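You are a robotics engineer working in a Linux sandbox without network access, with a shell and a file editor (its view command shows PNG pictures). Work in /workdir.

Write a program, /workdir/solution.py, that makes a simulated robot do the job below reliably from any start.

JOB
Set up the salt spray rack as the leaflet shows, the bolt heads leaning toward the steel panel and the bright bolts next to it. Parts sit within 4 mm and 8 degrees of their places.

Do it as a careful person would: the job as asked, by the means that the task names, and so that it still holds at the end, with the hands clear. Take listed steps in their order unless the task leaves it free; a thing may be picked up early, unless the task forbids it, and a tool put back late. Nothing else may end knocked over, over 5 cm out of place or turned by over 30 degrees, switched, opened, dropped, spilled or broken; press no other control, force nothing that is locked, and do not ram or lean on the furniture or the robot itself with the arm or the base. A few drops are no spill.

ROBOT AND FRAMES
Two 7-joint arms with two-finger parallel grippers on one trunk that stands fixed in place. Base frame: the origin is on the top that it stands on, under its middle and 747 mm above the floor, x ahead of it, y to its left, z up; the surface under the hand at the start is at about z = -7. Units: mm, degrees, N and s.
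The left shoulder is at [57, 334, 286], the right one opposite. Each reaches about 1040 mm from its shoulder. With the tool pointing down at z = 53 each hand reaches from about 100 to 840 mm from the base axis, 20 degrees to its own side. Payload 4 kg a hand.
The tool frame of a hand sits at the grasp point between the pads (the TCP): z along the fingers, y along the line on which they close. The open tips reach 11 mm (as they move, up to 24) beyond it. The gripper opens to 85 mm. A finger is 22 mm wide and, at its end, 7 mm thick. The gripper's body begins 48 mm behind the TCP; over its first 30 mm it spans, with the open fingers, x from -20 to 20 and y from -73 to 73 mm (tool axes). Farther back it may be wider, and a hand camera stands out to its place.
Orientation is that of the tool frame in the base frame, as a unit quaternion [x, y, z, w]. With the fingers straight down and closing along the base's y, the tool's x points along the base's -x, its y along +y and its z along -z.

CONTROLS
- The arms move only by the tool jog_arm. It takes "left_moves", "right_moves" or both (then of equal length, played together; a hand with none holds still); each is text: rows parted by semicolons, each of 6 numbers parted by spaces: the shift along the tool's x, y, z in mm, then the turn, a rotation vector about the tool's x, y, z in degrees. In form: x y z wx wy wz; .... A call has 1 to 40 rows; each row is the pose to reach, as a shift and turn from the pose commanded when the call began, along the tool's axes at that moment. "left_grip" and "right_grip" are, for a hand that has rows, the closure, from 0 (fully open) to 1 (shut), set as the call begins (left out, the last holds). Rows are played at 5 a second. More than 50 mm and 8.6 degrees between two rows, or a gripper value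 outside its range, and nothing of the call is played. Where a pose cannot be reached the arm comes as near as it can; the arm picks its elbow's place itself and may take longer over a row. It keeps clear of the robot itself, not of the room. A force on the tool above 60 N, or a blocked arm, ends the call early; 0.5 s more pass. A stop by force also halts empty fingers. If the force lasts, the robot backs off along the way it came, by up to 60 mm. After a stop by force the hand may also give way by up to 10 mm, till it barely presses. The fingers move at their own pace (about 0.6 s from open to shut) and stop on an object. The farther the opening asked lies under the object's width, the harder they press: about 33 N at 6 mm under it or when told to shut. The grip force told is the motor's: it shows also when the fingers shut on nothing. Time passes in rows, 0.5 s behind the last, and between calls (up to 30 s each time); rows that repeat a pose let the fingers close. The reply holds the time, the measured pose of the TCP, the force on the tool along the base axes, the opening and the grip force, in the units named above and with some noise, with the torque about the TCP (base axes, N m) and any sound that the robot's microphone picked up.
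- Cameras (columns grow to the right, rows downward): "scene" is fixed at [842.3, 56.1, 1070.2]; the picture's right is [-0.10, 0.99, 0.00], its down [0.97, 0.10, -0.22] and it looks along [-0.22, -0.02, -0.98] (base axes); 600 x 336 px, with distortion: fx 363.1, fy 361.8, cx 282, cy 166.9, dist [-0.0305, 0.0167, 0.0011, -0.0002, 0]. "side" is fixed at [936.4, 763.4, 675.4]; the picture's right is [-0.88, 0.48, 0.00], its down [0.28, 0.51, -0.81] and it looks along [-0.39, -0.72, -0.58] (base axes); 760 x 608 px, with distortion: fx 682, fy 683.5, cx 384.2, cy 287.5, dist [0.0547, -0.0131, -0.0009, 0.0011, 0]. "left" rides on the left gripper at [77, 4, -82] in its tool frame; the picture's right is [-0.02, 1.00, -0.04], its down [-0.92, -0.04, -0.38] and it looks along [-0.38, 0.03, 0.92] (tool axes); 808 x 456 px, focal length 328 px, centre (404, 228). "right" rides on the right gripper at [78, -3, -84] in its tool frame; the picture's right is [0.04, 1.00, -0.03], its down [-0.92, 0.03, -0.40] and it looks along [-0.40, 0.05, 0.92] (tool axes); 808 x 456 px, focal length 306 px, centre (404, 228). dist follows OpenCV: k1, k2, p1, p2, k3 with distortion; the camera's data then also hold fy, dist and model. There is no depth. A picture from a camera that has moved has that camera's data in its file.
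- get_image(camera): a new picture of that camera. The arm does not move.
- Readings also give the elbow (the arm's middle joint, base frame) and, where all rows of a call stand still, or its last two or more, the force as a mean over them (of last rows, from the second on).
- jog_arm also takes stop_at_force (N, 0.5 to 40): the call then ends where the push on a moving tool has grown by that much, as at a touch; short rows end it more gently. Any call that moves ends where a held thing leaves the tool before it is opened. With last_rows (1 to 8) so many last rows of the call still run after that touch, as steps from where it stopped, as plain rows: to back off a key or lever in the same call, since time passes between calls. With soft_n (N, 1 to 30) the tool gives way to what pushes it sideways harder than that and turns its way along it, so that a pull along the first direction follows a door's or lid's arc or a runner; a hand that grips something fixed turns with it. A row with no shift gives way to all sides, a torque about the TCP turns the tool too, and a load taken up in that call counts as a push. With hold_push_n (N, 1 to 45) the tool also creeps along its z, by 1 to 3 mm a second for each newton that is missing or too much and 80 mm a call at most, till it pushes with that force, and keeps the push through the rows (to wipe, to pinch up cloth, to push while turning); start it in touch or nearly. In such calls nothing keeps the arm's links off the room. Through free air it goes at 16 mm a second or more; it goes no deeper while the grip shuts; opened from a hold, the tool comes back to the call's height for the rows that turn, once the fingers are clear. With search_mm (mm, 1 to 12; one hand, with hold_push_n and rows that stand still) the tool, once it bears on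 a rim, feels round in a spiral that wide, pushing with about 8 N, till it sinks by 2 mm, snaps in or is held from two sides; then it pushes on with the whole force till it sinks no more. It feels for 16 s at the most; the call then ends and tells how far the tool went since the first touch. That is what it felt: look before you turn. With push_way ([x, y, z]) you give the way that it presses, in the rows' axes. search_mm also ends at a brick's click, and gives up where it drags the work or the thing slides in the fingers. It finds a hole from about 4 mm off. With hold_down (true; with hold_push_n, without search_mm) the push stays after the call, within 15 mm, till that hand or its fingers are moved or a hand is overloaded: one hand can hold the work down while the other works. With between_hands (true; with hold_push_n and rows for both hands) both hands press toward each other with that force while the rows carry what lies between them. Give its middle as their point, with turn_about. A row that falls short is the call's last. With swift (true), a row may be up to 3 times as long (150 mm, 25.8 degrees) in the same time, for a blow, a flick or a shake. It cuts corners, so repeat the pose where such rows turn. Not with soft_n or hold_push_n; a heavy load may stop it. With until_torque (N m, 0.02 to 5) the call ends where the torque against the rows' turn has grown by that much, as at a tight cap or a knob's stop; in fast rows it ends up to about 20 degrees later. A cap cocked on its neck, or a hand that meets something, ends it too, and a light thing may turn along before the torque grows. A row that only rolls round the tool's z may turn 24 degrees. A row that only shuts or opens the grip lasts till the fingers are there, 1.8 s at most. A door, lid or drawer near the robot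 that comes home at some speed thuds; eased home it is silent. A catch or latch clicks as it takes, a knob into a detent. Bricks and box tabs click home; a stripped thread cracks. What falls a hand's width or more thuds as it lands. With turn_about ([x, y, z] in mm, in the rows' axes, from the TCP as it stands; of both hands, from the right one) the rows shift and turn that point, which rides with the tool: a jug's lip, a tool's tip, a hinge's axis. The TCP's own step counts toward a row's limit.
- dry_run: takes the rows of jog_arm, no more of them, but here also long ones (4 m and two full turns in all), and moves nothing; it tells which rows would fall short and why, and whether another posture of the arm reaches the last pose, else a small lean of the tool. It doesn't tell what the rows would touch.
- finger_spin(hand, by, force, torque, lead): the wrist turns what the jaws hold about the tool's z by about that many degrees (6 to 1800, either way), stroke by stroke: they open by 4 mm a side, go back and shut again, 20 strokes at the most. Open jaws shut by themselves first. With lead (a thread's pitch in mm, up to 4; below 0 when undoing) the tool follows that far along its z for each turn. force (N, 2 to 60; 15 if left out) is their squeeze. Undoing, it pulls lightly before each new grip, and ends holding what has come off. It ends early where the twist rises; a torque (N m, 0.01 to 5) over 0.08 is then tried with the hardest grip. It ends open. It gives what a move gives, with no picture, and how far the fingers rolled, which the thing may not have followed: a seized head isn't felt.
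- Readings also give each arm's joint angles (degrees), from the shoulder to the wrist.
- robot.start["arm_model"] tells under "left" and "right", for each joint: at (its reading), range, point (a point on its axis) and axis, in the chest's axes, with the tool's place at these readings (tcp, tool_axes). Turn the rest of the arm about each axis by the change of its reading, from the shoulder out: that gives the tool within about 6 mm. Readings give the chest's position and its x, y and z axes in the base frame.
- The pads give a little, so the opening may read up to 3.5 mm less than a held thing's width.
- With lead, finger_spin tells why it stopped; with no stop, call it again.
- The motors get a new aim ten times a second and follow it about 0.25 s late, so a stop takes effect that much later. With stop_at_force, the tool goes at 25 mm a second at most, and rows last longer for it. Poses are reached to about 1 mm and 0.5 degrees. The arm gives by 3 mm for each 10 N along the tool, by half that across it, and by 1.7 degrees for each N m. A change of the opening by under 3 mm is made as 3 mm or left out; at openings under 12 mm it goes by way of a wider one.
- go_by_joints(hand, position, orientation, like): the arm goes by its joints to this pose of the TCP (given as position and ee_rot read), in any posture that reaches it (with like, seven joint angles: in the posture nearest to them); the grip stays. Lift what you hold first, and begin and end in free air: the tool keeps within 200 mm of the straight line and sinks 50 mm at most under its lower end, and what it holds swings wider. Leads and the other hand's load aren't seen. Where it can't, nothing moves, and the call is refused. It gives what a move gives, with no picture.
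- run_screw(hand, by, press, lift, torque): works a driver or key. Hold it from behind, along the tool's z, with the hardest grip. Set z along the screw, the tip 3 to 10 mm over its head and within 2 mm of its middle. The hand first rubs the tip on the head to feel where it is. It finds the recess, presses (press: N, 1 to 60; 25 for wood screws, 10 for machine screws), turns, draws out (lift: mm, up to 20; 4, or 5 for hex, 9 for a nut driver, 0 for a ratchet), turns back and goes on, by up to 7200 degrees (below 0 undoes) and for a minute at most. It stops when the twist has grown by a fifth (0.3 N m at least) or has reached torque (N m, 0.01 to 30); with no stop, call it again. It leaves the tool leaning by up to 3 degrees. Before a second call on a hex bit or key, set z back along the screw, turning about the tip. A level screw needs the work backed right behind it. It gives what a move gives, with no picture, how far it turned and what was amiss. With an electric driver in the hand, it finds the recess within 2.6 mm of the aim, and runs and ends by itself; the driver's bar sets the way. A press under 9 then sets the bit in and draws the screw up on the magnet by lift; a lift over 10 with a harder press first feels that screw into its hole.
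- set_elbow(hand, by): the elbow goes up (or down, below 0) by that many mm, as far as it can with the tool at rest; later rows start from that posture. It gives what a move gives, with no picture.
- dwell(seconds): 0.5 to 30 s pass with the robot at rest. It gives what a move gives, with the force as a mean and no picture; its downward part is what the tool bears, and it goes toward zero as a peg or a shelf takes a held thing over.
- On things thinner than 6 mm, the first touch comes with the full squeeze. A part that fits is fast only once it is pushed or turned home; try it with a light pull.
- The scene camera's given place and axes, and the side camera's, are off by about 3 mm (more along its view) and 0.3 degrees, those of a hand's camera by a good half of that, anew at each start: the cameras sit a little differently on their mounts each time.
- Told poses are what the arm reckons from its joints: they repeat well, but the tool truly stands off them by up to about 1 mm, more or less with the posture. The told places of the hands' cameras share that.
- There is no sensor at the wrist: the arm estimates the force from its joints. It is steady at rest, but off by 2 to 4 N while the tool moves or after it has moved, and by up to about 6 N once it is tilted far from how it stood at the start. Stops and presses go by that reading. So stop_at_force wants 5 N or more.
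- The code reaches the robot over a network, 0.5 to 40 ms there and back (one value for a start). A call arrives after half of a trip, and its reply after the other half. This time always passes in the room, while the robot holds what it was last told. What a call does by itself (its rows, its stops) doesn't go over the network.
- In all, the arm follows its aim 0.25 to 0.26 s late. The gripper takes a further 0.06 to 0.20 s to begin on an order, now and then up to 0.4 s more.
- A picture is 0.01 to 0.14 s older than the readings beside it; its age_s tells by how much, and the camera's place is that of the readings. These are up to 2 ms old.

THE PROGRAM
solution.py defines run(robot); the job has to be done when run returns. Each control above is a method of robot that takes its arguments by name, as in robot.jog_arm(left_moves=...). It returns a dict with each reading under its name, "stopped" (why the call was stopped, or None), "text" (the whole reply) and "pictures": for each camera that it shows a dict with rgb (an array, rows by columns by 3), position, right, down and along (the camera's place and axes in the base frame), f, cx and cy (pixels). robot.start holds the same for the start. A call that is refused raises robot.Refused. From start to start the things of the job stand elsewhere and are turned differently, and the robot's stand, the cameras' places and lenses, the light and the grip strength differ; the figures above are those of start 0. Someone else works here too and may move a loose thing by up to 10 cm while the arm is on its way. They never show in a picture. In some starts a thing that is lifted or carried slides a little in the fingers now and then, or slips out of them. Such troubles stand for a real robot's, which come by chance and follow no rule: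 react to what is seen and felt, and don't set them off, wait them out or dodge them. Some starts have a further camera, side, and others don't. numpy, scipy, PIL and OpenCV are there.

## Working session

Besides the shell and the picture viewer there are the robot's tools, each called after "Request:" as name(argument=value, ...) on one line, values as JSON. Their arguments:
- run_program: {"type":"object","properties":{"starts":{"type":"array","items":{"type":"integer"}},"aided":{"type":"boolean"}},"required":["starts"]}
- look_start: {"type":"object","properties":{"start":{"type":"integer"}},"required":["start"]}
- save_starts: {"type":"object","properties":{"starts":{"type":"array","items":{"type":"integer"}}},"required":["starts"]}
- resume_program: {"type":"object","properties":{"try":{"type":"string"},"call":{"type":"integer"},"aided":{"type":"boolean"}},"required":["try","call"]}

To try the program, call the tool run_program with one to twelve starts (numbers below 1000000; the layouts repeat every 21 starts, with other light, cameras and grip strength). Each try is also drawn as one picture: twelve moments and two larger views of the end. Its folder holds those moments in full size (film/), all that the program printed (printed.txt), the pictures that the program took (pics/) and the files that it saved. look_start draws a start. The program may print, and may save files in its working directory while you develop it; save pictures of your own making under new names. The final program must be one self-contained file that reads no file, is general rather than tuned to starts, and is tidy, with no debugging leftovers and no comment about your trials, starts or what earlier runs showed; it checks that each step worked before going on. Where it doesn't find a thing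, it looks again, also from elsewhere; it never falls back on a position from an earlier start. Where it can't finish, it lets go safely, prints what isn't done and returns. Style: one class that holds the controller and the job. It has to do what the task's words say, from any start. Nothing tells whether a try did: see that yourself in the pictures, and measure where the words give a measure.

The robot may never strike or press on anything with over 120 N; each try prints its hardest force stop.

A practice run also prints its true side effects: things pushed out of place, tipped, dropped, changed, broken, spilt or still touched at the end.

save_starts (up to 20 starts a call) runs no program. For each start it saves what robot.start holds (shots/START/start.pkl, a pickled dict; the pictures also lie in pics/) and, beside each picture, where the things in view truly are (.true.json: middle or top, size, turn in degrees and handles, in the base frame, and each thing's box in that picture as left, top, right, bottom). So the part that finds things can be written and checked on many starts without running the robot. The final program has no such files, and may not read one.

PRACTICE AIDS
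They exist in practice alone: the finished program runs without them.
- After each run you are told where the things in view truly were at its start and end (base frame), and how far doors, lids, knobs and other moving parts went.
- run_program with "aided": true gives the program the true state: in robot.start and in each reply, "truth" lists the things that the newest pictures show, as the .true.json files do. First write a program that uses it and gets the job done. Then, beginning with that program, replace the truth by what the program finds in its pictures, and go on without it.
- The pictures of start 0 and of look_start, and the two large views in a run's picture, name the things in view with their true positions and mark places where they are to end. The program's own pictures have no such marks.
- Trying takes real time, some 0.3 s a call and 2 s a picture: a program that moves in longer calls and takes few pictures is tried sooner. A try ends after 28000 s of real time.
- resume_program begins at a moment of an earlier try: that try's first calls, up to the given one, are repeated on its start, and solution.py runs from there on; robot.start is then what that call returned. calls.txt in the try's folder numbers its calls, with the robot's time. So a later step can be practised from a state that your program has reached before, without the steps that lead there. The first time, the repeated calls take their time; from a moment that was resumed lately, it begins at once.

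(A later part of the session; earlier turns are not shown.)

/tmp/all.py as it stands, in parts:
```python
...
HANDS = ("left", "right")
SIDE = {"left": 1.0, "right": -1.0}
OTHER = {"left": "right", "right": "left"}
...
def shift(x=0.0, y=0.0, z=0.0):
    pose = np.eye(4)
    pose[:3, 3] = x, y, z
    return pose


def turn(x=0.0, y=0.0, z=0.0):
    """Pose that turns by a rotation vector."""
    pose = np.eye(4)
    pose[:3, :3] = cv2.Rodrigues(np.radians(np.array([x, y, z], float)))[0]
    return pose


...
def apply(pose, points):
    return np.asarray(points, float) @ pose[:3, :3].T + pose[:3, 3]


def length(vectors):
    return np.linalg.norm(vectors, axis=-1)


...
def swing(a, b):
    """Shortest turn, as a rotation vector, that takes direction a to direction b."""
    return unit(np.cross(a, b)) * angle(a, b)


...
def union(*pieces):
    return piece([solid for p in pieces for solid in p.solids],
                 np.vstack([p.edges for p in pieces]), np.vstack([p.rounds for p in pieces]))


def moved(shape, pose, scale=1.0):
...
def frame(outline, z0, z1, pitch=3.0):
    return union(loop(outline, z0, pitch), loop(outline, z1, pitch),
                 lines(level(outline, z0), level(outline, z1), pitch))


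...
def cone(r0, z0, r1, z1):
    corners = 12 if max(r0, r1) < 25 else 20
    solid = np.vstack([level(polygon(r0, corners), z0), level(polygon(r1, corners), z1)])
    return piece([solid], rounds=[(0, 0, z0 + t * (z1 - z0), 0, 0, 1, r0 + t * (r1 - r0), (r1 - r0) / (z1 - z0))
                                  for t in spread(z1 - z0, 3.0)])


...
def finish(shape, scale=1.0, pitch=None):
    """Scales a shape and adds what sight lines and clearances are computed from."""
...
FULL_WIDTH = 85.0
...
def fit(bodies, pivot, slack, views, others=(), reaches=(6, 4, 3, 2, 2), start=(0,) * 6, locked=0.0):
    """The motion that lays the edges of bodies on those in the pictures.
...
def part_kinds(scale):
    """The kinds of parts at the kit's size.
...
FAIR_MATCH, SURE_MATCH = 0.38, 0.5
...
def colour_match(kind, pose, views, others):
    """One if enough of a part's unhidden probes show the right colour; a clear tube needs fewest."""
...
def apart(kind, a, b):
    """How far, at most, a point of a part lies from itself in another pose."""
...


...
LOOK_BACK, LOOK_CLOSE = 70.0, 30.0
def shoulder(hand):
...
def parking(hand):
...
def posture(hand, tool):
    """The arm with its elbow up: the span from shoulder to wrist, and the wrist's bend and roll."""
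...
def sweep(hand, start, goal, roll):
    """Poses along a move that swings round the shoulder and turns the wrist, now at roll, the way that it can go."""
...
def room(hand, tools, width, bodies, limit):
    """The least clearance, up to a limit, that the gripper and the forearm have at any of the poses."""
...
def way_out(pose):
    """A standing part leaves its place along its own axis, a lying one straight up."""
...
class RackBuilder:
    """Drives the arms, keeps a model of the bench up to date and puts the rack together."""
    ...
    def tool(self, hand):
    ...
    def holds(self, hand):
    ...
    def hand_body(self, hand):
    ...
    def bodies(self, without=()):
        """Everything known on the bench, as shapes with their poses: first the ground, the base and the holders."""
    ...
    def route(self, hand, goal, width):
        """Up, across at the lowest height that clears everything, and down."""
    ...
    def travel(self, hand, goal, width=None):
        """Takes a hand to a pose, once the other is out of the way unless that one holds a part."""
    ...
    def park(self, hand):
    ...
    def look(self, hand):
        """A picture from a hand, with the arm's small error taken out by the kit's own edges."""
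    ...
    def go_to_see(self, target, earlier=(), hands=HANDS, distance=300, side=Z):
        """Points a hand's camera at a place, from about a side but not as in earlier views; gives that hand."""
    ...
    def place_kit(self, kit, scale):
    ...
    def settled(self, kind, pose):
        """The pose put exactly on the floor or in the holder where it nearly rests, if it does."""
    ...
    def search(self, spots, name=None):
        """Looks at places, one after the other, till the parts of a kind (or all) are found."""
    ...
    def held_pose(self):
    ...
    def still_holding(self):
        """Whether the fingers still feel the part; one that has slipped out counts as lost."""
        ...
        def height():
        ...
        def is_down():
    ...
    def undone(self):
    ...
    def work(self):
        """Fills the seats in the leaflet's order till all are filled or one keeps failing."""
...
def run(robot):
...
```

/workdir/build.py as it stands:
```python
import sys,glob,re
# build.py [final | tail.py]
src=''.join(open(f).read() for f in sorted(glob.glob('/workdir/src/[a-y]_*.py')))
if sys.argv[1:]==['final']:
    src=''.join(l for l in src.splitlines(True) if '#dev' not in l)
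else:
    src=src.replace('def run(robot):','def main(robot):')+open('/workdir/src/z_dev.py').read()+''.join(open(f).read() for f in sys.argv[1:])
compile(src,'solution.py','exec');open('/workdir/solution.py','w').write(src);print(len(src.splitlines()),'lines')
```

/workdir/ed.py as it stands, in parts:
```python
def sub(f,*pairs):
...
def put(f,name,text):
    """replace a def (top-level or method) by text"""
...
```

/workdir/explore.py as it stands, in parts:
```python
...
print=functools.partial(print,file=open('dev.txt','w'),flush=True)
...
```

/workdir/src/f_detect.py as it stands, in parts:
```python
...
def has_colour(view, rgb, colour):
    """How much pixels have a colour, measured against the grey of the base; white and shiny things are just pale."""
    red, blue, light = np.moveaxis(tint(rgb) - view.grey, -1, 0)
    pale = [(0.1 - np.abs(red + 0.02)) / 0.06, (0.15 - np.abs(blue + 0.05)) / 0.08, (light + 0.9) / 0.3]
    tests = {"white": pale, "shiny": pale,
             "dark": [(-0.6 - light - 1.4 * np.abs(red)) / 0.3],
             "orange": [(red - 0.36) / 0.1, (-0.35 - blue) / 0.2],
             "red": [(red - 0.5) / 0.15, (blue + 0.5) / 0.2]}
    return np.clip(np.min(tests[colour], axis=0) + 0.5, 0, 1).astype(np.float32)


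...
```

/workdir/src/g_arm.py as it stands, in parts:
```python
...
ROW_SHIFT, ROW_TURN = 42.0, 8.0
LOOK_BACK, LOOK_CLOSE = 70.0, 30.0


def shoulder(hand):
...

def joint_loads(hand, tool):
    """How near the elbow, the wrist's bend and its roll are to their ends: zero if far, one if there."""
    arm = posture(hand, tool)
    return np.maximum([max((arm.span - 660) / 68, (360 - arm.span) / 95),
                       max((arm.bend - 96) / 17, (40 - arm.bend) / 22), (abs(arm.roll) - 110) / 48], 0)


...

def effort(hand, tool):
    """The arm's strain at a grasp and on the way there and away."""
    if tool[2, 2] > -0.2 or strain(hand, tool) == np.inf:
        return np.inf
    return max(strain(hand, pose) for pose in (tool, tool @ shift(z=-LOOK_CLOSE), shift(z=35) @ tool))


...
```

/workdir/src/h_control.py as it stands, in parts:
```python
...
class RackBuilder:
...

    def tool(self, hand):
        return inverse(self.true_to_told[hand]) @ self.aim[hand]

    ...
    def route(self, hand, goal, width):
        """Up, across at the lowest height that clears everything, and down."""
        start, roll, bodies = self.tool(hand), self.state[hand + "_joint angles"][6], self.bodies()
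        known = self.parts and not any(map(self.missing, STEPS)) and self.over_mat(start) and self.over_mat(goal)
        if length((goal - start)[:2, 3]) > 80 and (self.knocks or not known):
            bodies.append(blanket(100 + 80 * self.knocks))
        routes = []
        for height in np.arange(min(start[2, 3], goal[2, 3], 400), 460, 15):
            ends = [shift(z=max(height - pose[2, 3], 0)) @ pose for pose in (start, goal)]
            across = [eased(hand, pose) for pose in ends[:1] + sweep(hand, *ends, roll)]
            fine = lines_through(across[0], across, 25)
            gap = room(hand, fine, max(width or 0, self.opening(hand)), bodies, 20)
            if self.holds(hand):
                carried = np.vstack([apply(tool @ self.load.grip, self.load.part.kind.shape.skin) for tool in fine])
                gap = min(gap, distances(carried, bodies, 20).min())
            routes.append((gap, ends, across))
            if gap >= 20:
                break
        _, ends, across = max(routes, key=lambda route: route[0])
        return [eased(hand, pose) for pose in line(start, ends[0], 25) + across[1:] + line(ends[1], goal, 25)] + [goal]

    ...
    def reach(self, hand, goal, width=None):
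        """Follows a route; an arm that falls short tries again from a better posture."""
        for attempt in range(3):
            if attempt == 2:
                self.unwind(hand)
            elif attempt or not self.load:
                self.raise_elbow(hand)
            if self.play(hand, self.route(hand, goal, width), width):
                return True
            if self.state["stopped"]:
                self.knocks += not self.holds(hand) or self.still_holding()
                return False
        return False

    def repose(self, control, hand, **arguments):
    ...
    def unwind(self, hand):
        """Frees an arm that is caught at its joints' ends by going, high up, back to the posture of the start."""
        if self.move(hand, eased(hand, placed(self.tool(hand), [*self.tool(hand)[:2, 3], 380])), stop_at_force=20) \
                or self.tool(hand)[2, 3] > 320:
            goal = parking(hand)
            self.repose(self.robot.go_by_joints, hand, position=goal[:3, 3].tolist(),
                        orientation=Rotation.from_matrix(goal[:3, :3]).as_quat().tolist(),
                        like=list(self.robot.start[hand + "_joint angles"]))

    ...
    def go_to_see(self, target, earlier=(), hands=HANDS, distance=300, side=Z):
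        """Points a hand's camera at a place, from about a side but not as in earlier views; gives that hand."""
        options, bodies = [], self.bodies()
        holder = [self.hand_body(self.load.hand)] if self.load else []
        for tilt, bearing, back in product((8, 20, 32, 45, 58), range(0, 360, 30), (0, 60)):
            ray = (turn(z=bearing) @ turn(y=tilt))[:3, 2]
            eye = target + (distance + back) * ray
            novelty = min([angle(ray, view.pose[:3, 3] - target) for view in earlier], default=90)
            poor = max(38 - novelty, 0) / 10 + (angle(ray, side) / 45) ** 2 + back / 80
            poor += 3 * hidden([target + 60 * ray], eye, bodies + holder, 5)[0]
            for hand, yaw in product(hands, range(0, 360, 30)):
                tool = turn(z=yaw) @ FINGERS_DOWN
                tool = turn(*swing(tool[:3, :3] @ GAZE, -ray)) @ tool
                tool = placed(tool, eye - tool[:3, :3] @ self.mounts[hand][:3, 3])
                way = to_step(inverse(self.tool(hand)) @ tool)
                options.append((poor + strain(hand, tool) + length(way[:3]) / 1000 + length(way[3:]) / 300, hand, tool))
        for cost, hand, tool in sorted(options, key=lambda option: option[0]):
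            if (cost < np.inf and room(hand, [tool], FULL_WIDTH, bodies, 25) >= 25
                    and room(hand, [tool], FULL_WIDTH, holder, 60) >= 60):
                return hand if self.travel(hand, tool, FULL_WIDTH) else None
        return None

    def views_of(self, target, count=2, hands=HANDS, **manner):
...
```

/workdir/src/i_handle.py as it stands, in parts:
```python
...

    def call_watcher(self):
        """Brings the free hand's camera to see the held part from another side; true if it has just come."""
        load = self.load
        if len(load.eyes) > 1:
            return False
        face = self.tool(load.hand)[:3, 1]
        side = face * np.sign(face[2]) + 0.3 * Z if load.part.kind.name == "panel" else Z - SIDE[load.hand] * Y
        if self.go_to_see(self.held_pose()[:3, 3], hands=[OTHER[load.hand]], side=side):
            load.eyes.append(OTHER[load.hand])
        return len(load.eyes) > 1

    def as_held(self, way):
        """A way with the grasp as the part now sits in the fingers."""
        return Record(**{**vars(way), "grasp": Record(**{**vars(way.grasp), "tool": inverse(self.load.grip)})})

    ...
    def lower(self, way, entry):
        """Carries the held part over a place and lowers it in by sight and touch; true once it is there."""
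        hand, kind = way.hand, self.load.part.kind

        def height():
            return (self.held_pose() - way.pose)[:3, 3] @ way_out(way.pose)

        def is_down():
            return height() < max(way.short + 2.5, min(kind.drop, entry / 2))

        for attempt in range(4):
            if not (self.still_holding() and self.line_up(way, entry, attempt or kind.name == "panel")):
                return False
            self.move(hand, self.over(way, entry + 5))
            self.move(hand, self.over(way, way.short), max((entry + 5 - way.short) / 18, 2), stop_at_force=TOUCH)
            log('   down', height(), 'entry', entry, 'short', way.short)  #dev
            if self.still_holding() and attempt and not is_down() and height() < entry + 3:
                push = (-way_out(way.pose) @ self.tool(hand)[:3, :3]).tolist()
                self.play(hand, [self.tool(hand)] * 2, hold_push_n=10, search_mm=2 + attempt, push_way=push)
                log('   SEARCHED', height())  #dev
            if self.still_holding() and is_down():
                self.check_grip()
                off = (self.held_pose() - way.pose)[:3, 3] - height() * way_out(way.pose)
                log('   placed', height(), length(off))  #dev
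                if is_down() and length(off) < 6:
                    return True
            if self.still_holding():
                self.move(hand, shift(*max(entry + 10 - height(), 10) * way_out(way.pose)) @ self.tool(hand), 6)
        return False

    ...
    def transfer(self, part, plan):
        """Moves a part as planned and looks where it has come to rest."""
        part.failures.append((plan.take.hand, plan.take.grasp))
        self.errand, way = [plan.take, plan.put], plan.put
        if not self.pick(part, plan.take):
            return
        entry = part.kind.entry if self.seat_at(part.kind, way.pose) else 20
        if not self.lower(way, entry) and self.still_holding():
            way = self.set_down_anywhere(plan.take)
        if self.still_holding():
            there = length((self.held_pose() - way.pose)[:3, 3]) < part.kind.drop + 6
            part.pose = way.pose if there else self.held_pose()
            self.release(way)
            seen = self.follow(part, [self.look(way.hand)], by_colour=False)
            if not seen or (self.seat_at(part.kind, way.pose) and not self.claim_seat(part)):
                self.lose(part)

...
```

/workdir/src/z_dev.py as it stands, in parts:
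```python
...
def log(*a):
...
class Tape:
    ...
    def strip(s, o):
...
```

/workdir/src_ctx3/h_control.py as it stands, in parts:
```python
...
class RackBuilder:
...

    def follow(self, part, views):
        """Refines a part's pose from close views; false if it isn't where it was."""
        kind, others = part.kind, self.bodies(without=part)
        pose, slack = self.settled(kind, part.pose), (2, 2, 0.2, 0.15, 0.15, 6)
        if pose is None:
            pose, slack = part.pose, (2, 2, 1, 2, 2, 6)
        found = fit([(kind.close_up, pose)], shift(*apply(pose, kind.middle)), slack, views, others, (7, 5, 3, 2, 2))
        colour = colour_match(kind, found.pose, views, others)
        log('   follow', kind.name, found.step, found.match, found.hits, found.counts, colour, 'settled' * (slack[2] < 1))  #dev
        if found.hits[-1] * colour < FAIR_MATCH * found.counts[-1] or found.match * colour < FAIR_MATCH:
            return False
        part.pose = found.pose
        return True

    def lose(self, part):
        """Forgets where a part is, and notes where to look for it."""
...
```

```bash
cd /workdir && cat > e.py <<'EOF'
from ed import *
sub('f_detect','(-0.6 - light - 1.4 * np.abs(red))','(-0.8 - light - np.abs(red))')
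put('h_control','follow','''
    def follow(self, part, views):
        """Refines a part's pose from close views; false if it isn't where it was or hasn't its colour."""
        kind, others = part.kind, self.bodies(without=[part])
        pose, slack = self.settled(kind, part.pose), (2, 2, 0.2, 0.15, 0.15, 6)
        if pose is None:
            pose, slack = part.pose, (2, 2, 1, 2, 2, 6)
        found = fit([(kind.close_up, pose)], shift(*apply(pose, kind.middle)), slack, views, others, (7, 5, 3, 2, 2))
        colour = colour_match(kind, found.pose, views, others) if len(views) > 1 else 1
        log('   follow', kind.name, found.step, found.match, found.hits, found.counts, colour, 'settled' * (slack[2] < 1))  #dev
        if found.hits[-1] < FAIR_MATCH * found.counts[-1] or found.match < FAIR_MATCH or colour < 0.5:
            return False
        part.pose = found.pose
        return True
''')
sub('i_handle','self.follow(part, [self.look(way.hand)], by_colour=False)','self.follow(part, [self.look(way.hand)])',
'''                off = (self.held_pose() - way.pose)[:3, 3] - height() * way_out(way.pose)
                log('   placed', height(), length(off))  #dev
                if is_down() and length(off) < 6:
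''','''                off = apart(kind, self.held_pose(), shift(*height() * way_out(way.pose)) @ way.pose)
                log('   placed', height(), off)  #dev
                if is_down() and off < 8:
''')
put('i_handle','call_watcher','''
    def call_watcher(self):
        """Brings the free hand's camera to see the held part from another side; true if it has just come."""
        load, watcher = self.load, OTHER[self.load.hand]
        if watcher in load.eyes:
            return False
        face = self.tool(load.hand)[:3, 1]
        side = face * np.sign(face[2]) + 0.3 * Z if load.part.kind.name == "panel" else Z + SIDE[watcher] * Y
        if self.go_to_see(self.held_pose()[:3, 3], hands=[watcher], side=side):
            load.eyes.append(watcher)
        else:
            self.park(watcher)
        return watcher in load.eyes
''')
sub('g_arm','''def joint_loads(''','''def arm_body(hand, tool):
    """The upper arm and the forearm as a body in the base frame."""
    arm = posture(hand, tool)
    limbs = [moved(cone(55, -30, 55, length(end - arm.elbow) + 30), shift(*arm.elbow) @ turn(*swing(Z, end - arm.elbow)))
             for end in (shoulder(hand), arm.wrist)]
    return finish(union(*limbs)), np.eye(4)


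def joint_loads(''','''LOOK_BACK, LOOK_CLOSE = 70.0, 30.0
''','''LOOK_BACK, LOOK_CLOSE = 70.0, 30.0
PARKED_JOINTS = [-30.0, 9.0, 0.0, 93.0, 0.0, 79.0, 110.0]
''')
sub('h_control','''like=list(self.robot.start[hand + "_joint angles"]))''','like=PARKED_JOINTS)','''.as_quat().tolist(),
                        like''','.as_quat().tolist(), like',"by going, high up, back to the posture of the start.","by going, high up, to its parking posture.",
'''                self.knocks += not self.holds(hand) or self.still_holding()
                return False
''','''                self.knocks += not self.holds(hand) or self.still_holding()
            if self.state["stopped"] or self.holds(OTHER[hand]) and goal[0, 3] != parking(hand)[0, 3]:
                return False
''' .replace(' or self.holds(OTHER[hand]) and goal[0, 3] != parking(hand)[0, 3]',' or "other arm" in self.state["text"]'),
'''        holder = [self.hand_body(self.load.hand)] if self.load else []
''','''        holder = [body for hand in HANDS if self.holds(hand)
                  for body in (self.hand_body(hand), arm_body(hand, self.tool(hand)))]
''','''        for cost, hand, tool in sorted(options, key=lambda option: option[0]):
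            if (cost < np.inf and room(hand, [tool], FULL_WIDTH, bodies, 25) >= 25
                    and room(hand, [tool], FULL_WIDTH, holder, 60) >= 60):
                return hand if self.travel(hand, tool, FULL_WIDTH) else None
        return None
''','''        for cost, hand, tool in sorted(options, key=lambda option: option[0]):
            if cost < np.inf and clears(hand, [tool], bodies, 25) and clears(hand, [tool], holder, 60):
                if not holder or clears(hand, self.route(hand, tool, FULL_WIDTH), holder, 20):
                    return hand if self.travel(hand, tool, FULL_WIDTH) else None
        return None
''')
sub('g_arm','''def effort(''','''def clears(hand, tools, bodies, gap):
    """Whether the open hand keeps a gap to bodies at all the poses."""
    return room(hand, tools, FULL_WIDTH, bodies, gap) >= gap


def effort(''')
EOF
python3 e.py; grep -h "placed" runs/013*/dev.txt | awk '{printf "%.1f ", $3}'; echo; python3 d.py 013_start26 245 290 q | grep -v ^look | cut -c1-150
```

```text
0.4 0.3 0.4 0.6 0.6 0.9 0.6 0.4 1.3 0.6 0.6 0.9 0.6 0.5 0.2 0.3 0.2 0.5 0.3 0.3 0.6 0.5 0.7 0.9 0.4 3.6 0.8 0.4 0.3 0.3 0.1 0.1 1.1 0.5 0.9 0.3 1.0 0.2 3.7 0.4 0.3 0.5 0.6 
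follow bright bolt [0.14 1.22 0.39 1.2 0.29 -3.54] 0.686 [35] [46] 1
SEATED ('bright bolt', 1) [-0.2 -0.46 0.68] 2.3 245
== bright bolt 0 245 ('left', 'costs', ([2.69, 0.92, 3.22]), 'short', 16, 'lean', [63, 48])
follow bright bolt [1.14 -0.33 0.01 -0. 0.02 0.86] 0.609 [39] [59] 1 settled
follow bright bolt [-0.33 0.32 0.02 -0.01 0.03 1.72] 0.628 [37 39] [59 57] 1 settled
gripped 19.548 19.5
grip [0.14 -0.23 0.13 -1.39 0.7 -0.21] 0.725 [64]
grip [0.16 -0.14 0.14 -0.19 0.38 -0.23] 0.729 [65]
down 15.717 entry 42.703 short 15.962
grip [-0.19 -0.05 -0.16 -1.14 -3.51 0.54] 0.707 [36] SLID
placed 15.282 3.57
follow bright bolt [-0.21 0.24 -0.17 -0.58 -0.96 -5.8] 0.475 [29] [56] 1
SEATED ('bright bolt', 0) [-0.09 0.04 -0.16] 1.0 267
== bright bolt -1 267 ('right', 'costs', ([0. , 0.14, 0.72]), 'short', 1, 'lean', [1, 20])
REPOSE left 54.542 [0.28 0.39 -0.19 0.16 -0.15 -0.13] [84.9, 40.8, 19.0, 103.0, 55.3, 43.6, -136.8] 3.214
follow bright bolt [0.26 0.02 0.01 0.01 -0.01 0.08] 0.691 [56] [76] 1 settled
follow bright bolt [-0.01 0.14 -0.02 0.05 -0.01 -0.89] 0.713 [58 54] [76 76] 1 settled
gripped 17.081 17.3
grip [0.39 0. 0.24 -0.05 0.34 -0.] 0.542 [54]
grip [0.39 -0.03 0.23 -0.05 -0.07 0.01] 0.733 [55]
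down 0.571 entry 42.703 short 1.158
grip [0.18 -0.03 0.12 0.04 0.49 0.01] 0.667 [28]
placed 0.568 0.843
follow bright bolt [-0.12 0.74 -0.43 -0.03 -0.39 -1.4] 0.6 [30] [45] 1
SEATED ('bright bolt', -1) [0.52 -0.46 -0.25] 0.3 289
== panel 0 289 ('left', 'costs', ([0.11, 0. , 0.93]), 'short', 1, 'lean', [25, 25])
```

```bash
cd /workdir && cat > e.py <<'EOF'
from ed import *
sub('h_control','''                if not holder or clears(hand, self.route(hand, tool, FULL_WIDTH), holder, 20):
''','''                if clears(hand, sweep(hand, self.tool(hand), tool, self.roll(hand))[::2], holder, 25):
''','''start, roll, bodies = self.tool(hand), self.state[hand + "_joint angles"][6], self.bodies()''','start, bodies = self.tool(hand), self.bodies()',
'sweep(hand, *ends, roll)','sweep(hand, *ends, self.roll(hand))',
'''    def tool(self, hand):''','''    def roll(self, hand):
        return self.state[hand + "_joint angles"][6]

    def tool(self, hand):''')
EOF
python3 e.py; ls *.py | tr '\n' ' '; grep -l "state%d\|state.*pkl" *.py; head -5 runs/013_start26/calls.txt; grep -n "^ *28[89]\b" runs/013_start26/calls.txt | cut -c1-100
```

```text
build.py crop.py d.py e.py ed.py explore.py g2.py geofit.py lib.py mont.py s.py show.py solution.py t1.py t10.py t11.py t12.py t13.py t14.py t15.py t16.py t17.py t18.py t19.py t2.py t20.py t21.py t22.py t23.py t24.py t25.py t26.py t3.py t4.py t5.py t6.py t7.py t8.py t9.py tr.py x_drop.py x_first.py x_mouth.py x_survey.py solution.py
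1 3.0 s set_elbow
2 7.6 s jog_arm
3 11.3 s jog_arm
4 13.4 s jog_arm
5 13.4 s get_image
288:288 535.0 s jog_arm
289:289 535.0 s get_image
```

```bash
cd /workdir && cat > resume.py <<'EOF'
# resume.py RUN CALL [tails]: dev build that goes on from a checkpoint
import sys,glob,pickle,base64,zlib,subprocess
d=glob.glob(f'runs/{sys.argv[1]}*')[0];n=int(sys.argv[2]);S=pickle.load(open(f'{d}/state{n}.pkl','rb'));T=pickle.load(open(d+'/tape.pkl','rb'));st={}
for t in T[:n+1]: st.update(t[2] or {})
st={k:v for k,v in st.items() if k not in('pictures','truth')}
D={k:S[k] for k in ('aim','aim_checks','true_to_told','fixed_cameras','brackets','mounts','greys','kit','scale','keep_out')};D['state']=st
D['parts']=[dict(kind=p.kind.name,pose=p.pose,seat=p.seat,mouth_known=p.mouth_known,failures=[]) for p in S['parts']]
open('x_resume.py','w').write(f'''

def main(robot):
    import base64, zlib
    D = pickle.loads(zlib.decompress(base64.b64decode({base64.b64encode(zlib.compress(pickle.dumps(D)))!r})))
    robot.start = {{**D['state'], **robot.start}}
    b = RackBuilder(robot); vars(b).update(D); b.place_kit(b.kit, b.scale); b.kinds = part_kinds(b.scale)
    b.parts = [Record(**{{**p, 'kind': b.kinds[p['kind']]}}) for p in b.parts]
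    go_on(b)
def go_on(b):
    b.work()
    for hand in HANDS: b.park(hand)
    print('undone', b.undone())
''')
subprocess.run(['python3','build.py','x_resume.py',*sys.argv[3:]])
EOF
python3 resume.py 013_start26 289
```

```text
1861 lines
```

Request:
resume_program(try="013_start26", call=289, aided=true)

```text
start 26: the program ran to its end; ended at 733 s after 111 calls; force stops 0; side effects: none; picture: runs/014_start26/film.png
truly, at the start (base frame, mm): notched side plate middle [605.0, -234.0, 44.0], turned 136.0 degrees; sloping specimen bar middle [649.0, -53.0, 15.0], turned 136.0 degrees; bright specimen bolt middle [277.0, 207.0, 24.0], turned -57.0 degrees; bright specimen bolt middle [775.0, -201.0, 27.0], turned -17.0 degrees; bright specimen bolt middle [390.0, 252.0, 24.0], turned 150.0 degrees; fog measuring tube middle [735.0, -214.0, 47.0], turned 178.0 degrees; fog funnel middle [696.0, -284.0, 49.0], turned 47.0 degrees; notched side plate middle [311.0, 49.0, 44.0], turned 136.0 degrees; sloping specimen bar middle [492.0, 99.0, 15.0], turned 136.0 degrees; black specimen bolt middle [743.0, -135.0, 24.0], turned -76.0 degrees; black specimen bolt middle [804.0, -229.0, 27.0], turned -25.0 degrees; black specimen bolt middle [290.0, 332.0, 17.0], turned -163.0 degrees; fog measuring tube middle [145.0, 200.0, 39.0], turned -136.0 degrees; fog funnel middle [223.0, 141.0, 53.0], turned -100.0 degrees; steel reference panel middle [385.0, 111.0, 41.0], turned 136.0 degrees; salt spray rack leaflet middle [315.0, -282.0, 124.0], turned 131.0 degrees
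truly, at the end (base frame, mm): notched side plate middle [520.0, -145.0, 45.0], turned 136.0 degrees; sloping specimen bar middle [481.0, -68.0, 78.0], turned 136.0 degrees; bright specimen bolt middle [446.0, -39.0, 67.0], turned -170.0 degrees; bright specimen bolt middle [479.0, -71.0, 67.0], turned 62.0 degrees; bright specimen bolt middle [511.0, -102.0, 67.0], turned -166.0 degrees; fog measuring tube middle [547.0, -173.0, 50.0], turned 174.0 degrees; fog funnel middle [548.0, -173.0, 133.0], turned 147.0 degrees; notched side plate middle [403.0, -33.0, 45.0], turned 136.0 degrees; sloping specimen bar middle [441.0, -109.0, 78.0], turned 136.0 degrees; black specimen bolt middle [472.0, -143.0, 67.0], turned 133.0 degrees; black specimen bolt middle [406.0, -80.0, 67.0], turned 12.0 degrees; black specimen bolt middle [439.0, -111.0, 67.0], turned -167.0 degrees; fog measuring tube middle [374.0, -5.0, 50.0], turned -169.0 degrees; fog funnel middle [375.0, -6.0, 133.0], turned -177.0 degrees; steel reference panel middle [512.0, -35.0, 58.0], turned 136.0 degrees; salt spray rack leaflet middle [315.0, -282.0, 124.0], turned 131.0 degrees
undone []
```

```bash
cd /workdir && python3 d.py 014_start26 0 42 q | grep -v ^look | cut -c1-170; echo; for r in 013_start3 013_start17; do awk '/== panel/{p=1} p&&/follow|grip |down|placed|SEARCH|KIT/{print} /SEATED .*panel/{p=0}' runs/$r/dev.txt | tr -s ' ' | cut -c1-110; done
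```

```text
== panel 0 0 ('left', 'costs', ([0.11, 0. , 0.93]), 'short', 1, 'lean', [25, 25])
REPOSE left 51.951 [-0.02 -0.8 0.19 0. -0.13 0.13] [-63.1, 12.3, -39.9, 91.3, 8.1, 79.2, 102.4] 3.762
follow panel [0.79 -0.47 -0.41 -0.09 -0.98 1.4] 0.761 [51] [62] 1
follow panel [0.87 -0.46 0.17 -0.36 -0.95 0.34] 0.738 [50 29] [62 40] 1
gripped 1.423 1.6
grip [0.04 0.31 0.02 -1.76 0.18 0.61] 0.786 [23] SLID
grip [0.02 0.09 0.01 1.77 -1.37 -0.1] 0.759 [24] SLID
grip [-0. -0.04 -0. 0.07 -0.01 -0.05] 0.786 [23]
down 0.749 entry 12.811 short 0.494
grip [0. 0.1 0. -0.37 0.05 0.16] 0.708 [19]
placed 0.684 0.89
follow panel [0.07 -0.05 -0.02 -0.42 0.41 2.52] 0.773 [34] [39] 1
SEATED ('panel', 0) [0.4 -0.65 -0.03] 1.0 23
== tube 1 23 ('right', 'costs', ([0., 0., 0.]), 'short', 0, 'lean', [0, 0])
follow tube [-0.46 0.53 0.01 -0.01 -0.07 0.15] 0.877 [136] [150] 1 settled
follow tube [0.13 -0.31 0.24 0.03 -0.14 0.28] 0.905 [137 139] [150 150] 1 settled
gripped 28.469 28.5
grip [0.11 0.02 0.05 0.48 -0.12 -0.] 0.942 [98]
grip [0.08 -0.01 0.02 0.32 -0.13 -0.] 0.919 [94]
down 0.345 entry 13.285 short 0.0
grip [0.05 -0.01 0.02 0.2 -0.04 -0.] 0.883 [72]
placed 0.142 0.781

 follow panel [ 1. -0.12 -0.12 0.38 -1.83 0.22] 0.758 [50] [61] 1 
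 follow panel [ 0.03 0.54 -0.56 0.26 -0.09 -0.28] 0.838 [51 37] [61 39] 1 
 grip [ 0.55 -0.47 -0.39 0.51 -0.18 -0.48] 0.825 [24 68] 
 grip [ 0.26 -0.26 -0.26 0.63 0.45 -0.43] 0.832 [23 67] 
 down 0.565 entry 12.876 short 0.684
 grip [ 1.29 -0.63 -0.07 1.52 1.05 -0.64] 0.769 [19 41] SLID
 placed 0.3 3.719
 follow panel [ 0.67 0.02 0.06 0.03 -0.36 -0.26] 0.841 [37] [39] 1 
 follow panel [ 0.55 0.3 0.08 0.64 -1.02 0.21] 0.773 [51] [61] 1 
 follow panel [ 0.39 0.25 -1.3 -0.55 -0.86 0. ] 0.81 [48 37] [61 39] 1 
 grip [ 0.79 -0.57 -2.19 1.54 0.14 -0.61] 0.854 [24 67] SLID
 grip [-0.33 0.1 0.37 -0.85 -0.87 0.29] 0.832 [24 66] SLID
 grip [-0.18 -0.15 0.37 -0.21 -0.27 0.2 ] 0.823 [24 67] 
 down 1.266 entry 12.985 short 0.845
 grip [-0.18 -0.07 -0.21 -0.04 0. -0.15] 0.848 [20 41] 
 placed 1.303 0.902
 follow panel [ 0.29 0.1 0.04 -0.09 -0.56 0.51] 0.864 [38] [39] 1 
```

```bash
cd /workdir && python3 build.py x_drop.py && cat > s.py <<'EOF'
import sys,glob,re
for d in sorted(sum([glob.glob(f'runs/{a}*') for a in sys.argv[1:]],[])):
    print('#####',d,open(d+'/printed.txt').read().strip()[-300:]);head=None;n=0;out=[];slid=0
    for l in open(d+'/dev.txt'):
        l=re.sub(r' +',' ',l.replace('np.float64','').replace('array','')).strip()
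        if l.startswith('=='): head=l
        n+='SEATED' in l;slid+='SLID' in l
        if re.search(r'LOST|DROPTEST|TRUE|confirm|STOP|SHORT|SEARCHED|REFUSED|Error|KIT|NO WAY|mouth|missing {.+}|None$',l):
            if head and head!=l: out.append(re.sub(r"[(),']|costs ",'',head));head=None
            l=re.sub(r'(F|d) \[.*?\] |j6.*sp \d+ |stopped in |\(\w+ hand\)|\{.stop_at_force.: |None ','',l);l=re.sub(r'(\.\d\d)\d',r'\1',l).replace('. ',' ').replace('[ ','[').replace('.]',']')
            out.append('  '+l[:110])
        if l.startswith('calls'): print('  seated',n,'slid',slid,l)
    print('\n'.join(out[:45]),len(out)>45 and '...' or '')
EOF
```

```text
1875 lines
```

Request:
run_program(starts=[4,28,9,32], aided=true)

```text
start 4: the program ran to its end; ended at 369 s after 202 calls; force stops 0; side effects: none; picture: runs/015_start4/film.png
truly, at the start (base frame, mm): notched side plate middle [456.0, -107.0, 45.0], turned 95.0 degrees; sloping specimen bar middle [689.0, -63.0, 2.0], turned -84.0 degrees; bright specimen bolt middle [581.0, -208.0, 25.0], turned 132.0 degrees; bright specimen bolt middle [549.0, 496.0, 25.0], turned 101.0 degrees; bright specimen bolt middle [608.0, -156.0, 28.0], turned -147.0 degrees; fog measuring tube middle [539.0, -159.0, 48.0], turned 103.0 degrees; fog funnel middle [541.0, -266.0, 51.0], turned 100.0 degrees; notched side plate middle [420.0, 312.0, 45.0], turned 95.0 degrees; sloping specimen bar middle [595.0, 229.0, 16.0], turned 95.0 degrees; black specimen bolt middle [562.0, 386.0, 28.0], turned 95.0 degrees; black specimen bolt middle [611.0, -198.0, 28.0], turned -177.0 degrees; black specimen bolt middle [575.0, 552.0, 17.0], turned 35.0 degrees; fog measuring tube middle [535.0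, 597.0, 40.0], turned 169.0 degrees; fog funnel middle [380.0, 432.0, 51.0], turned 17.0 degrees; steel reference panel middle [520.0, 311.0, 42.0], turned 95.0 degrees; spray rack base middle [462.0, 104.0, 19.0], turned 95.0 degrees
truly, at the end (base frame, mm): notched side plate middle [450.0, 20.0, 46.0], turned 95.0 degrees; sloping specimen bar middle [689.0, -63.0, 2.0], turned -84.0 degrees; bright specimen bolt middle [581.0, -208.0, 25.0], turned 132.0 degrees; bright specimen bolt middle [549.0, 496.0, 25.0], turned 101.0 degrees; bright specimen bolt middle [608.0, -156.0, 28.0], turned -147.0 degrees; fog measuring tube middle [539.0, -159.0, 48.0], turned 103.0 degrees; fog funnel middle [541.0, -266.0, 51.0], turned 100.0 degrees; notched side plate middle [436.0, 186.0, 46.0], turned 95.0 degrees; sloping specimen bar middle [414.0, 100.0, 80.0], turned 95.0 degrees; black specimen bolt middle [562.0, 386.0, 28.0], turned 95.0 degrees; black specimen bolt middle [611.0, -198.0, 28.0], turned -177.0 degrees; black specimen bolt middle [575.0, 552.0, 17.0], turned 35.0 degrees; fog measuring tube middle [535.0, 597.0, 40.0], turned 169.0 degrees; fog funnel middle [380.0, 432.0, 51.0], turned 17.0 degrees; steel reference panel middle [520.0, 311.0, 42.0], turned 95.0 degrees; orange cloth middle [233.0, 657.0, 8.0], its own corners [[146.0, 569.0, 12.0], [185.0, 663.0, -6.0], [322.0, 696.0, -8.0], [207.0, 613.0, 33.0]], 23% lying open
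Not in the rack: bar, black bolt, black bolt, black bolt, bright bolt, bright bolt, bright bolt, panel, tube, tube, funnel, funnel

start 28: the program ran to its end; ended at 4060 s after 1455 calls; force stops 4, the hardest at 78 N; side effects: none; picture: runs/015_start28/film.png
truly, at the start (base frame, mm): notched side plate middle [549.0, -200.0, 44.0], turned 135.0 degrees; sloping specimen bar middle [594.0, -23.0, 16.0], turned 135.0 degrees; bright specimen bolt middle [731.0, -227.0, 25.0], turned -8.0 degrees; bright specimen bolt middle [314.0, 197.0, 25.0], turned 59.0 degrees; bright specimen bolt middle [667.0, -152.0, 25.0], turned 102.0 degrees; fog measuring tube middle [625.0, -248.0, 47.0], turned -176.0 degrees; fog funnel middle [583.0, -353.0, 42.0], turned -121.0 degrees; notched side plate middle [266.0, 81.0, 44.0], turned 135.0 degrees; sloping specimen bar middle [443.0, 127.0, 16.0], turned 135.0 degrees; black specimen bolt middle [291.0, 280.0, 25.0], turned -65.0 degrees; black specimen bolt middle [715.0, -169.0, 28.0], turned 86.0 degrees; black specimen bolt middle [241.0, 352.0, 18.0], turned 14.0 degrees; fog measuring tube middle [268.0, 227.0, 47.0], turned -41.0 degrees; fog funnel middle [128.0, 139.0, 50.0], turned -18.0 degrees; steel reference panel middle [339.0, 140.0, 41.0], turned 135.0 degrees; salt spray rack leaflet middle [263.0, -257.0, 126.0], turned 131.0 degrees
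truly, at the end (base frame, mm): notched side plate middle [413.0, -48.0, 45.0], turned 141.0 degrees; sloping specimen bar middle [334.0, -20.0, 78.0], turned 141.0 degrees; bright specimen bolt middle [366.0, 21.0, 67.0], turned 86.0 degrees; bright specimen bolt middle [401.0, -7.0, 67.0], turned -164.0 degrees; bright specimen bolt middle [331.0, 49.0, 67.0], turned -156.0 degrees; fog measuring tube middle [598.0, -216.0, 47.0], turned -176.0 degrees; fog funnel middle [583.0, -353.0, 42.0], turned -121.0 degrees; notched side plate middle [290.0, 51.0, 45.0], turned 141.0 degrees; sloping specimen bar middle [368.0, 23.0, 78.0], turned 141.0 degrees; black specimen bolt middle [297.0, 6.0, 67.0], turned -95.0 degrees; black specimen bolt middle [332.0, -22.0, 67.0], turned 141.0 degrees; black specimen bolt middle [366.0, -50.0, 67.0], turned -39.0 degrees; fog measuring tube middle [242.0, 259.0, 47.0], turned -42.0 degrees; fog funnel middle [102.0, 172.0, 50.0], turned -18.0 degrees; steel reference panel middle [328.0, 122.0, 18.0], turned -140.0 degrees; orange cloth middle [-111.0, 227.0, 11.0], its own corners [[-120.0, 103.0, 14.0], [-152.0, 200.0, -3.0], [-68.0, 314.0, -6.0], [-103.0, 177.0, 35.0]], 23% lying open
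Not in the rack: plate, plate, bar, bar, black bolt, black bolt, black bolt, bright bolt, bright bolt, bright bolt, panel, tube, tube, funnel, funnel

start 9: the program ran to its end; ended at 1608 s after 859 calls; force stops 0; side effects: none; picture: runs/015_start9/film.png
truly, at the start (base frame, mm): notched side plate middle [549.0, -205.0, 44.0], turned 131.0 degrees; sloping specimen bar middle [607.0, -31.0, 17.0], turned 131.0 degrees; bright specimen bolt middle [752.0, -243.0, 25.0], turned 124.0 degrees; bright specimen bolt middle [349.0, 298.0, 25.0], turned -87.0 degrees; bright specimen bolt middle [718.0, -187.0, 28.0], turned -40.0 degrees; fog measuring tube middle [641.0, -198.0, 47.0], turned -160.0 degrees; fog funnel middle [635.0, -340.0, 50.0], turned -86.0 degrees; notched side plate middle [288.0, 97.0, 44.0], turned 131.0 degrees; sloping specimen bar middle [468.0, 130.0, 17.0], turned 131.0 degrees; black specimen bolt middle [681.0, -120.0, 25.0], turned 97.0 degrees; black specimen bolt middle [329.0, 262.0, 28.0], turned 105.0 degrees; black specimen bolt middle [226.0, 369.0, 18.0], turned 103.0 degrees; fog measuring tube middle [268.0, 171.0, 47.0], turned 49.0 degrees; fog funnel middle [159.0, 224.0, 50.0], turned -100.0 degrees; steel reference panel middle [365.0, 151.0, 42.0], turned 131.0 degrees; salt spray rack leaflet middle [206.0, -202.0, 126.0], turned 142.0 degrees
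truly, at the end (base frame, mm): notched side plate middle [478.0, -113.0, 45.0], turned 132.0 degrees; sloping specimen bar middle [403.0, -72.0, 78.0], turned 132.0 degrees; bright specimen bolt middle [444.0, -38.0, 67.0], turned -166.0 degrees; bright specimen bolt middle [473.0, -71.0, 67.0], turned 133.0 degrees; bright specimen bolt middle [414.0, -4.0, 67.0], turned 9.0 degrees; fog measuring tube middle [642.0, -198.0, 47.0], turned -160.0 degrees; fog funnel middle [635.0, -340.0, 50.0], turned -86.0 degrees; notched side plate middle [372.0, 5.0, 45.0], turned 132.0 degrees; sloping specimen bar middle [446.0, -35.0, 78.0], turned 132.0 degrees; black specimen bolt middle [401.0, -74.0, 67.0], turned -106.0 degrees; black specimen bolt middle [371.0, -41.0, 67.0], turned 132.0 degrees; black specimen bolt middle [431.0, -108.0, 67.0], turned 77.0 degrees; fog measuring tube middle [346.0, 34.0, 51.0], turned -149.0 degrees; fog funnel middle [159.0, 224.0, 50.0], turned -100.0 degrees; steel reference panel middle [474.0, -3.0, 63.0], turned 127.0 degrees; salt spray rack leaflet middle [206.0, -202.0, 126.0], turned 142.0 degrees
Not in the rack: tube, tube, funnel, funnel

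start 32: the program ran to its end; ended at 560 s after 330 calls; force stops 0; side effects: none; picture: runs/015_start32/film.png
truly, at the start (base frame, mm): notched side plate middle [461.0, -147.0, 48.0], turned 85.0 degrees; sloping specimen bar middle [673.0, -52.0, 11.0], turned -139.0 degrees; bright specimen bolt middle [671.0, 402.0, 29.0], turned 98.0 degrees; bright specimen bolt middle [700.0, 416.0, 29.0], turned -147.0 degrees; bright specimen bolt middle [596.0, -218.0, 31.0], turned 107.0 degrees; fog measuring tube middle [555.0, -181.0, 51.0], turned 148.0 degrees; fog funnel middle [384.0, -307.0, 54.0], turned 145.0 degrees; notched side plate middle [496.0, 256.0, 48.0], turned 85.0 degrees; sloping specimen bar middle [647.0, 148.0, 20.0], turned 85.0 degrees; black specimen bolt middle [641.0, 302.0, 31.0], turned 82.0 degrees; black specimen bolt middle [593.0, -258.0, 31.0], turned 170.0 degrees; black specimen bolt middle [561.0, -299.0, 29.0], turned 152.0 degrees; fog measuring tube middle [568.0, 434.0, 51.0], turned 149.0 degrees; fog funnel middle [473.0, 396.0, 54.0], turned 156.0 degrees; steel reference panel middle [590.0, 238.0, 45.0], turned 85.0 degrees; salt spray rack leaflet middle [226.0, 101.0, 129.0], turned 80.0 degrees
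truly, at the end (base frame, mm): notched side plate middle [477.0, -25.0, 49.0], turned 85.0 degrees; sloping specimen bar middle [512.0, 52.0, 82.0], turned 85.0 degrees; bright specimen bolt middle [671.0, 402.0, 29.0], turned 98.0 degrees; bright specimen bolt middle [700.0, 416.0, 29.0], turned -147.0 degrees; bright specimen bolt middle [596.0, -218.0, 31.0], turned 107.0 degrees; fog measuring tube middle [555.0, -181.0, 51.0], turned 148.0 degrees; fog funnel middle [384.0, -307.0, 54.0], turned 145.0 degrees; notched side plate middle [490.0, 134.0, 49.0], turned 85.0 degrees; sloping specimen bar middle [455.0, 56.0, 82.0], turned 85.0 degrees; black specimen bolt middle [456.0, 102.0, 71.0], turned 143.0 degrees; black specimen bolt middle [513.0, -233.0, 11.0], turned 147.0 degrees; black specimen bolt middle [452.0, 57.0, 71.0], turned 140.0 degrees; fog measuring tube middle [568.0, 434.0, 51.0], turned 149.0 degrees; fog funnel middle [473.0, 396.0, 54.0], turned 156.0 degrees; steel reference panel middle [590.0, 238.0, 45.0], turned 85.0 degrees; orange cloth middle [368.0, 636.0, 14.0], its own corners [[267.0, 564.0, 17.0], [321.0, 650.0, 0.0], [462.0, 659.0, -3.0], [334.0, 597.0, 38.0]], 23% lying open
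Not in the rack: black bolt, bright bolt, bright bolt, bright bolt, panel, tube, tube, funnel, funnel
```

```bash
cd /workdir; python3 s.py 015_start4 | head -16; python3 s.py 015_start32 | head -32; python3 s.py 015_start9 | head -40
```

```text
##### runs/015_start4 Not in the rack: bar, black bolt, black bolt, black bolt, bright bolt, bright bolt, bright bolt, panel, tube, tube, funnel, funnel
  seated 3 slid 0 calls 202 real 541.76 in robot 396.318
== plate 1 24 left costs [0.  0.09 0.01] short 0 lean [0 0]
  #39 l n11 miss [0.3 0.4 -12.5 0 -0.3 -0.1] w 11.6 8.0} STOP row 6 : the force on the tool changed by as much a
== bar -1 73 left costs [0.16 0.13 0. ] short 0 lean [9 10]
  DROPTEST bar 2 12
  LOST bar [160 113 135] 84
  TRUE bar [166 114 17] tilt 0 yaw 95.0
  confirm bar 0.51 0.79 [199 205] 0.75 tilt 1.11
  == bar 1 114 None
== bar 1 114 None
  LOST bar [231 -186 3] 114
  TRUE bar [232 -186 3] tilt 36 yaw -84.0
  confirm bar 0.61 0.88 [250 235] 0.85 tilt 35.96
  == bar 1 126 None
== bar 1 126 None
##### runs/015_start32 Not in the rack: black bolt, bright bolt, bright bolt, bright bolt, panel, tube, tube, funnel, funnel
  seated 6 slid 2 calls 330 real 759.056 in robot 630.655
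== bar -1 63 left costs [0.16 0.27 0. ] short 0 lean [9 10]
  DROPTEST bar 5 12
  LOST bar [65 43 119] 74
  TRUE bar [130 76 9] tilt 15 yaw 80.0
  confirm bar 0.51 0.83 [261 250] 0.80 tilt 15.05
== bar -1 86 left costs [0.4  1.84 0. ] short 0 lean [5 20]
  #92 l n7 miss [-0.4 0.7 -4.7 -0.2 -0 -0.1] w 36.4 10.0} SHORT
  #93 l n3 miss [-0.3 0.1 -4.8 -0.2 -0.2 -0.1] w 30.0 SHORT {'left_mean force': [-3.8, -1.08, 10.76], 'right_mea
== black bolt 1 135 left costs [0.  0.  0.72] short 1 lean [1 20]
  DROPTEST black bolt 3 17
  LOST black bolt [127 238 146] 148
  TRUE black bolt [136 260 28] tilt 0 yaw 96.0
  confirm black bolt 3.15 0.74 [25 44] 0.58 tilt 1.98
== black bolt 0 176 right costs [0.  0.  0.72] short 1 lean [1 20]
  #186 r n20 miss [116 294.9 -60.7 -14.5 15.7 -84.2] w 7.6 STOP row 5 : the held thing left the tool; the comman
  LOST black bolt [135 -295 145] 186
  LOST black bolt [108 -344 25] 190
  TRUE black bolt [54 -284 7] tilt 86 yaw 147.0
  TRUE black bolt [76 -350 7] tilt 86 yaw -67.0
  confirm black bolt 1.50 0.69 [82 87] 0.62 tilt 87.91
  confirm black bolt 9.36 0.66 [84 88] 0.59 tilt 85.96
  STOPOVER black bolt [169 -147 5 -66 66 71] False
  == black bolt -1 244 None
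== black bolt -1 244 None
  LOST black bolt [55 -283 7] 244
  TRUE black bolt [54 -284 7] tilt 86 yaw 147.0
  confirm black bolt 0.88 0.71 [74 92] 0.64 tilt 86.24
  == black bolt -1 256 None
== black bolt -1 256 None
  LOST black bolt [54 -283 7] 256
##### runs/015_start9 Not in the rack: tube, tube, funnel, funnel
  seated 16 slid 23 calls 859 real 2712.349 in robot 2306.841
== bar 1 92 left costs [0.16 0.24 0.01] short 0 lean [9 10]
  DROPTEST bar 5 11
  LOST bar [84 38 119] 104
  TRUE bar [149 83 14] tilt 21 yaw 121.0
  confirm bar 0.42 0.92 [259 232] 0.88 tilt 21.75
== bright bolt 1 189 left costs [0.11 0.  0.86] short 4 lean [15 35]
  DROPTEST bright bolt 6 14
  LOST bright bolt [141 176 129] 201
  TRUE bright bolt [220 228 4] tilt 96 yaw -73.0
  confirm bright bolt 8.22 0.41 [75 81] 0.37 tilt 95.60
  TRUE bright bolt [220 228 4] tilt 96 yaw -73.0
  confirm bright bolt 52.34 0.42 [73 71] 0.37 tilt 88.56
  TRUE bright bolt [220 228 4] tilt 96 yaw -73.0
  missing {'bright bolt': 1}
  == bright bolt -1 298 None
== bright bolt -1 298 None
  TRUE bright bolt [220 228 4] tilt 96 yaw -73.0
  confirm bright bolt 53.65 0.44 [88 72] 0.37 tilt 84.45
  TRUE bright bolt [220 228 4] tilt 96 yaw -73.0
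  confirm bright bolt 2.77 0.43 [78 89] 0.38 tilt 91.93
== panel 0 342 left costs [0.11 0.  0.83] short 1 lean [23 25]
  #365 l n10 miss [-0.2 0.6 -5.5 -0.3 -0.2 0.1] w 1.3 8.0} STOP row 9 : the force on the tool changed by as much
  #374 l n10 miss [-1.6 -0.8 -13.6 0.3 0.2 -0.1] w 1.3 8.0} STOP row 5 : the force on the tool changed by as muc
  #375 l n2 miss [0.8 1.1 8 -1 0.5 0.2] w 1.3 {'hold_push_n': 10, 'search_mm': 3} STOP row 2 : it sank and bears
  SEARCHED 5.65
  #387 l n10 miss [-1 1 -4.1 0 0.1 -0.1] w 1.3 8.0} STOP row 10 : the force on the tool changed by as much as wa
  #388 l n2 miss [-2.4 0.3 3.4 0.8 1.9 0.6] w 1.5 {'hold_push_n': 10, 'search_mm': 4} SHORT {'left_mean force': 
  SEARCHED 1.18
  KIT MOVED [2.42 -1.93 0.3 0.03 0.02 0.56]
  #392 l n6 miss [-2.4 3.7 5.1 -0.5 -1.2 0.9] w 12.7 SHORT
== tube 1 393 right costs [0. 0. 0.] short 0 lean [0 0]
  KIT MOVED [-1.15 1.83 0.48 -0 0.01 -0.51]
  #411 r n10 miss [0.1 0.2 -12.9 -0.2 -0.2 0 ] w 27.6 8.0} STOP row 6 : the force on the tool changed by as much
  #421 r n10 miss [0.3 0.1 -13.5 0.1 0.2 0 ] w 27.6 8.0} STOP row 5 : the force on the tool changed by as much a
  #422 r n2 miss [4.1 -0.6 13.6 -0 0.8 -0 ] w 27.6 {'hold_push_n': 10, 'search_mm': 3} STOP row 2 : it sank and 
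  SEARCHED -0.10
  LOST tube [1 114 50] 427
  TRUE tube [-0 112 51] tilt 0 yaw 42.0
```

```bash
cd /workdir && python3 s.py 015_start28
```

```text
##### runs/015_start28 Not in the rack: plate, plate, bar, bar, black bolt, black bolt, black bolt, bright bolt, bright bolt, bright bolt, panel, tube, tube, funnel, funnel
  seated 10 slid 23 calls 1455 real 6108.217 in robot 3918.123
== bright bolt 1 163 right costs [0.  0.11 0.72] short 1 lean [1 20]
  DROPTEST bright bolt 12 20
  LOST bright bolt [76 107 143] 175
  TRUE bright bolt [109 112 19] tilt 116 yaw -73.0
  confirm bright bolt 18.29 0.5 [88 83] 0.44 tilt 117.09
== bright bolt 0 204 right costs [0.  0.23 0.72] short 1 lean [1 20]
  STOPOVER bright bolt [167 117 5 66 -66 71] False
== bright bolt -1 222 left costs [2.69 0.57 0.4 ] short 0 lean [31 0]
  #233 l n17 miss [-5.3 8.5 -0.6 -5.8 -2.1 -16.2] w 8.1 STOP row 13 : the held thing left the tool; the commande
  LOST bright bolt [152 98 53] 233
  TRUE bright bolt [169 45 8] tilt 86 yaw -39.0
  confirm bright bolt 2.96 0.41 [87 86] 0.37 tilt 92.10
  TRUE bright bolt [169 45 8] tilt 86 yaw -39.0
  confirm bright bolt 3.94 0.39 [84 85] 0.35 tilt 87.39
  TRUE bright bolt [169 45 8] tilt 86 yaw -39.0
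  confirm bright bolt 11.38 0.38 [78 76] 0.34 tilt 77.42
  TRUE bright bolt [169 45 8] tilt 86 yaw -39.0
  confirm bright bolt 21.89 0.42 [57 74] 0.37 tilt 90.01
  == bright bolt -1 261 None
== bright bolt -1 261 None
  TRUE bright bolt [169 45 8] tilt 86 yaw -39.0
  missing {'bright bolt': 1}
  TRUE bright bolt [169 45 8] tilt 86 yaw -39.0
  confirm bright bolt 9.95 0.38 [84 83] 0.34 tilt 91.18
  TRUE bright bolt [169 45 8] tilt 86 yaw -39.0
  confirm bright bolt 16.00 0.39 [87 89] 0.35 tilt 84.74
  TRUE bright bolt [169 45 8] tilt 86 yaw -39.0
  confirm bright bolt 4.85 0.42 [88 92] 0.38 tilt 89.98
  STOPOVER bright bolt [167 -135 5 -66 66 71] False
== bright bolt -1 291 right costs [3.69 0.29 0.58] short 0 lean [5 0]
  LOST bright bolt [171 44 9] 296
  TRUE bright bolt [169 45 8] tilt 86 yaw -39.0
  missing {'bright bolt': 1}
  TRUE bright bolt [169 45 8] tilt 86 yaw -39.0
  confirm bright bolt 51.99 0.36 [77 85] 0.32 tilt 103.84
  TRUE bright bolt [169 45 8] tilt 86 yaw -39.0
  missing {'bright bolt': 1}
  == bright bolt -1 313 None
== bright bolt -1 313 None
  TRUE bright bolt [169 45 8] tilt 86 yaw -39.0
  missing {'bright bolt': 1}
  TRUE bright bolt [169 45 8] tilt 86 yaw -39.0
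  missing {'bright bolt': 1}
  TRUE bright bolt [169 45 8] tilt 86 yaw -39.0
  confirm bright bolt 5.75 0.40 [88 91] 0.36 tilt 91.34 ...
```

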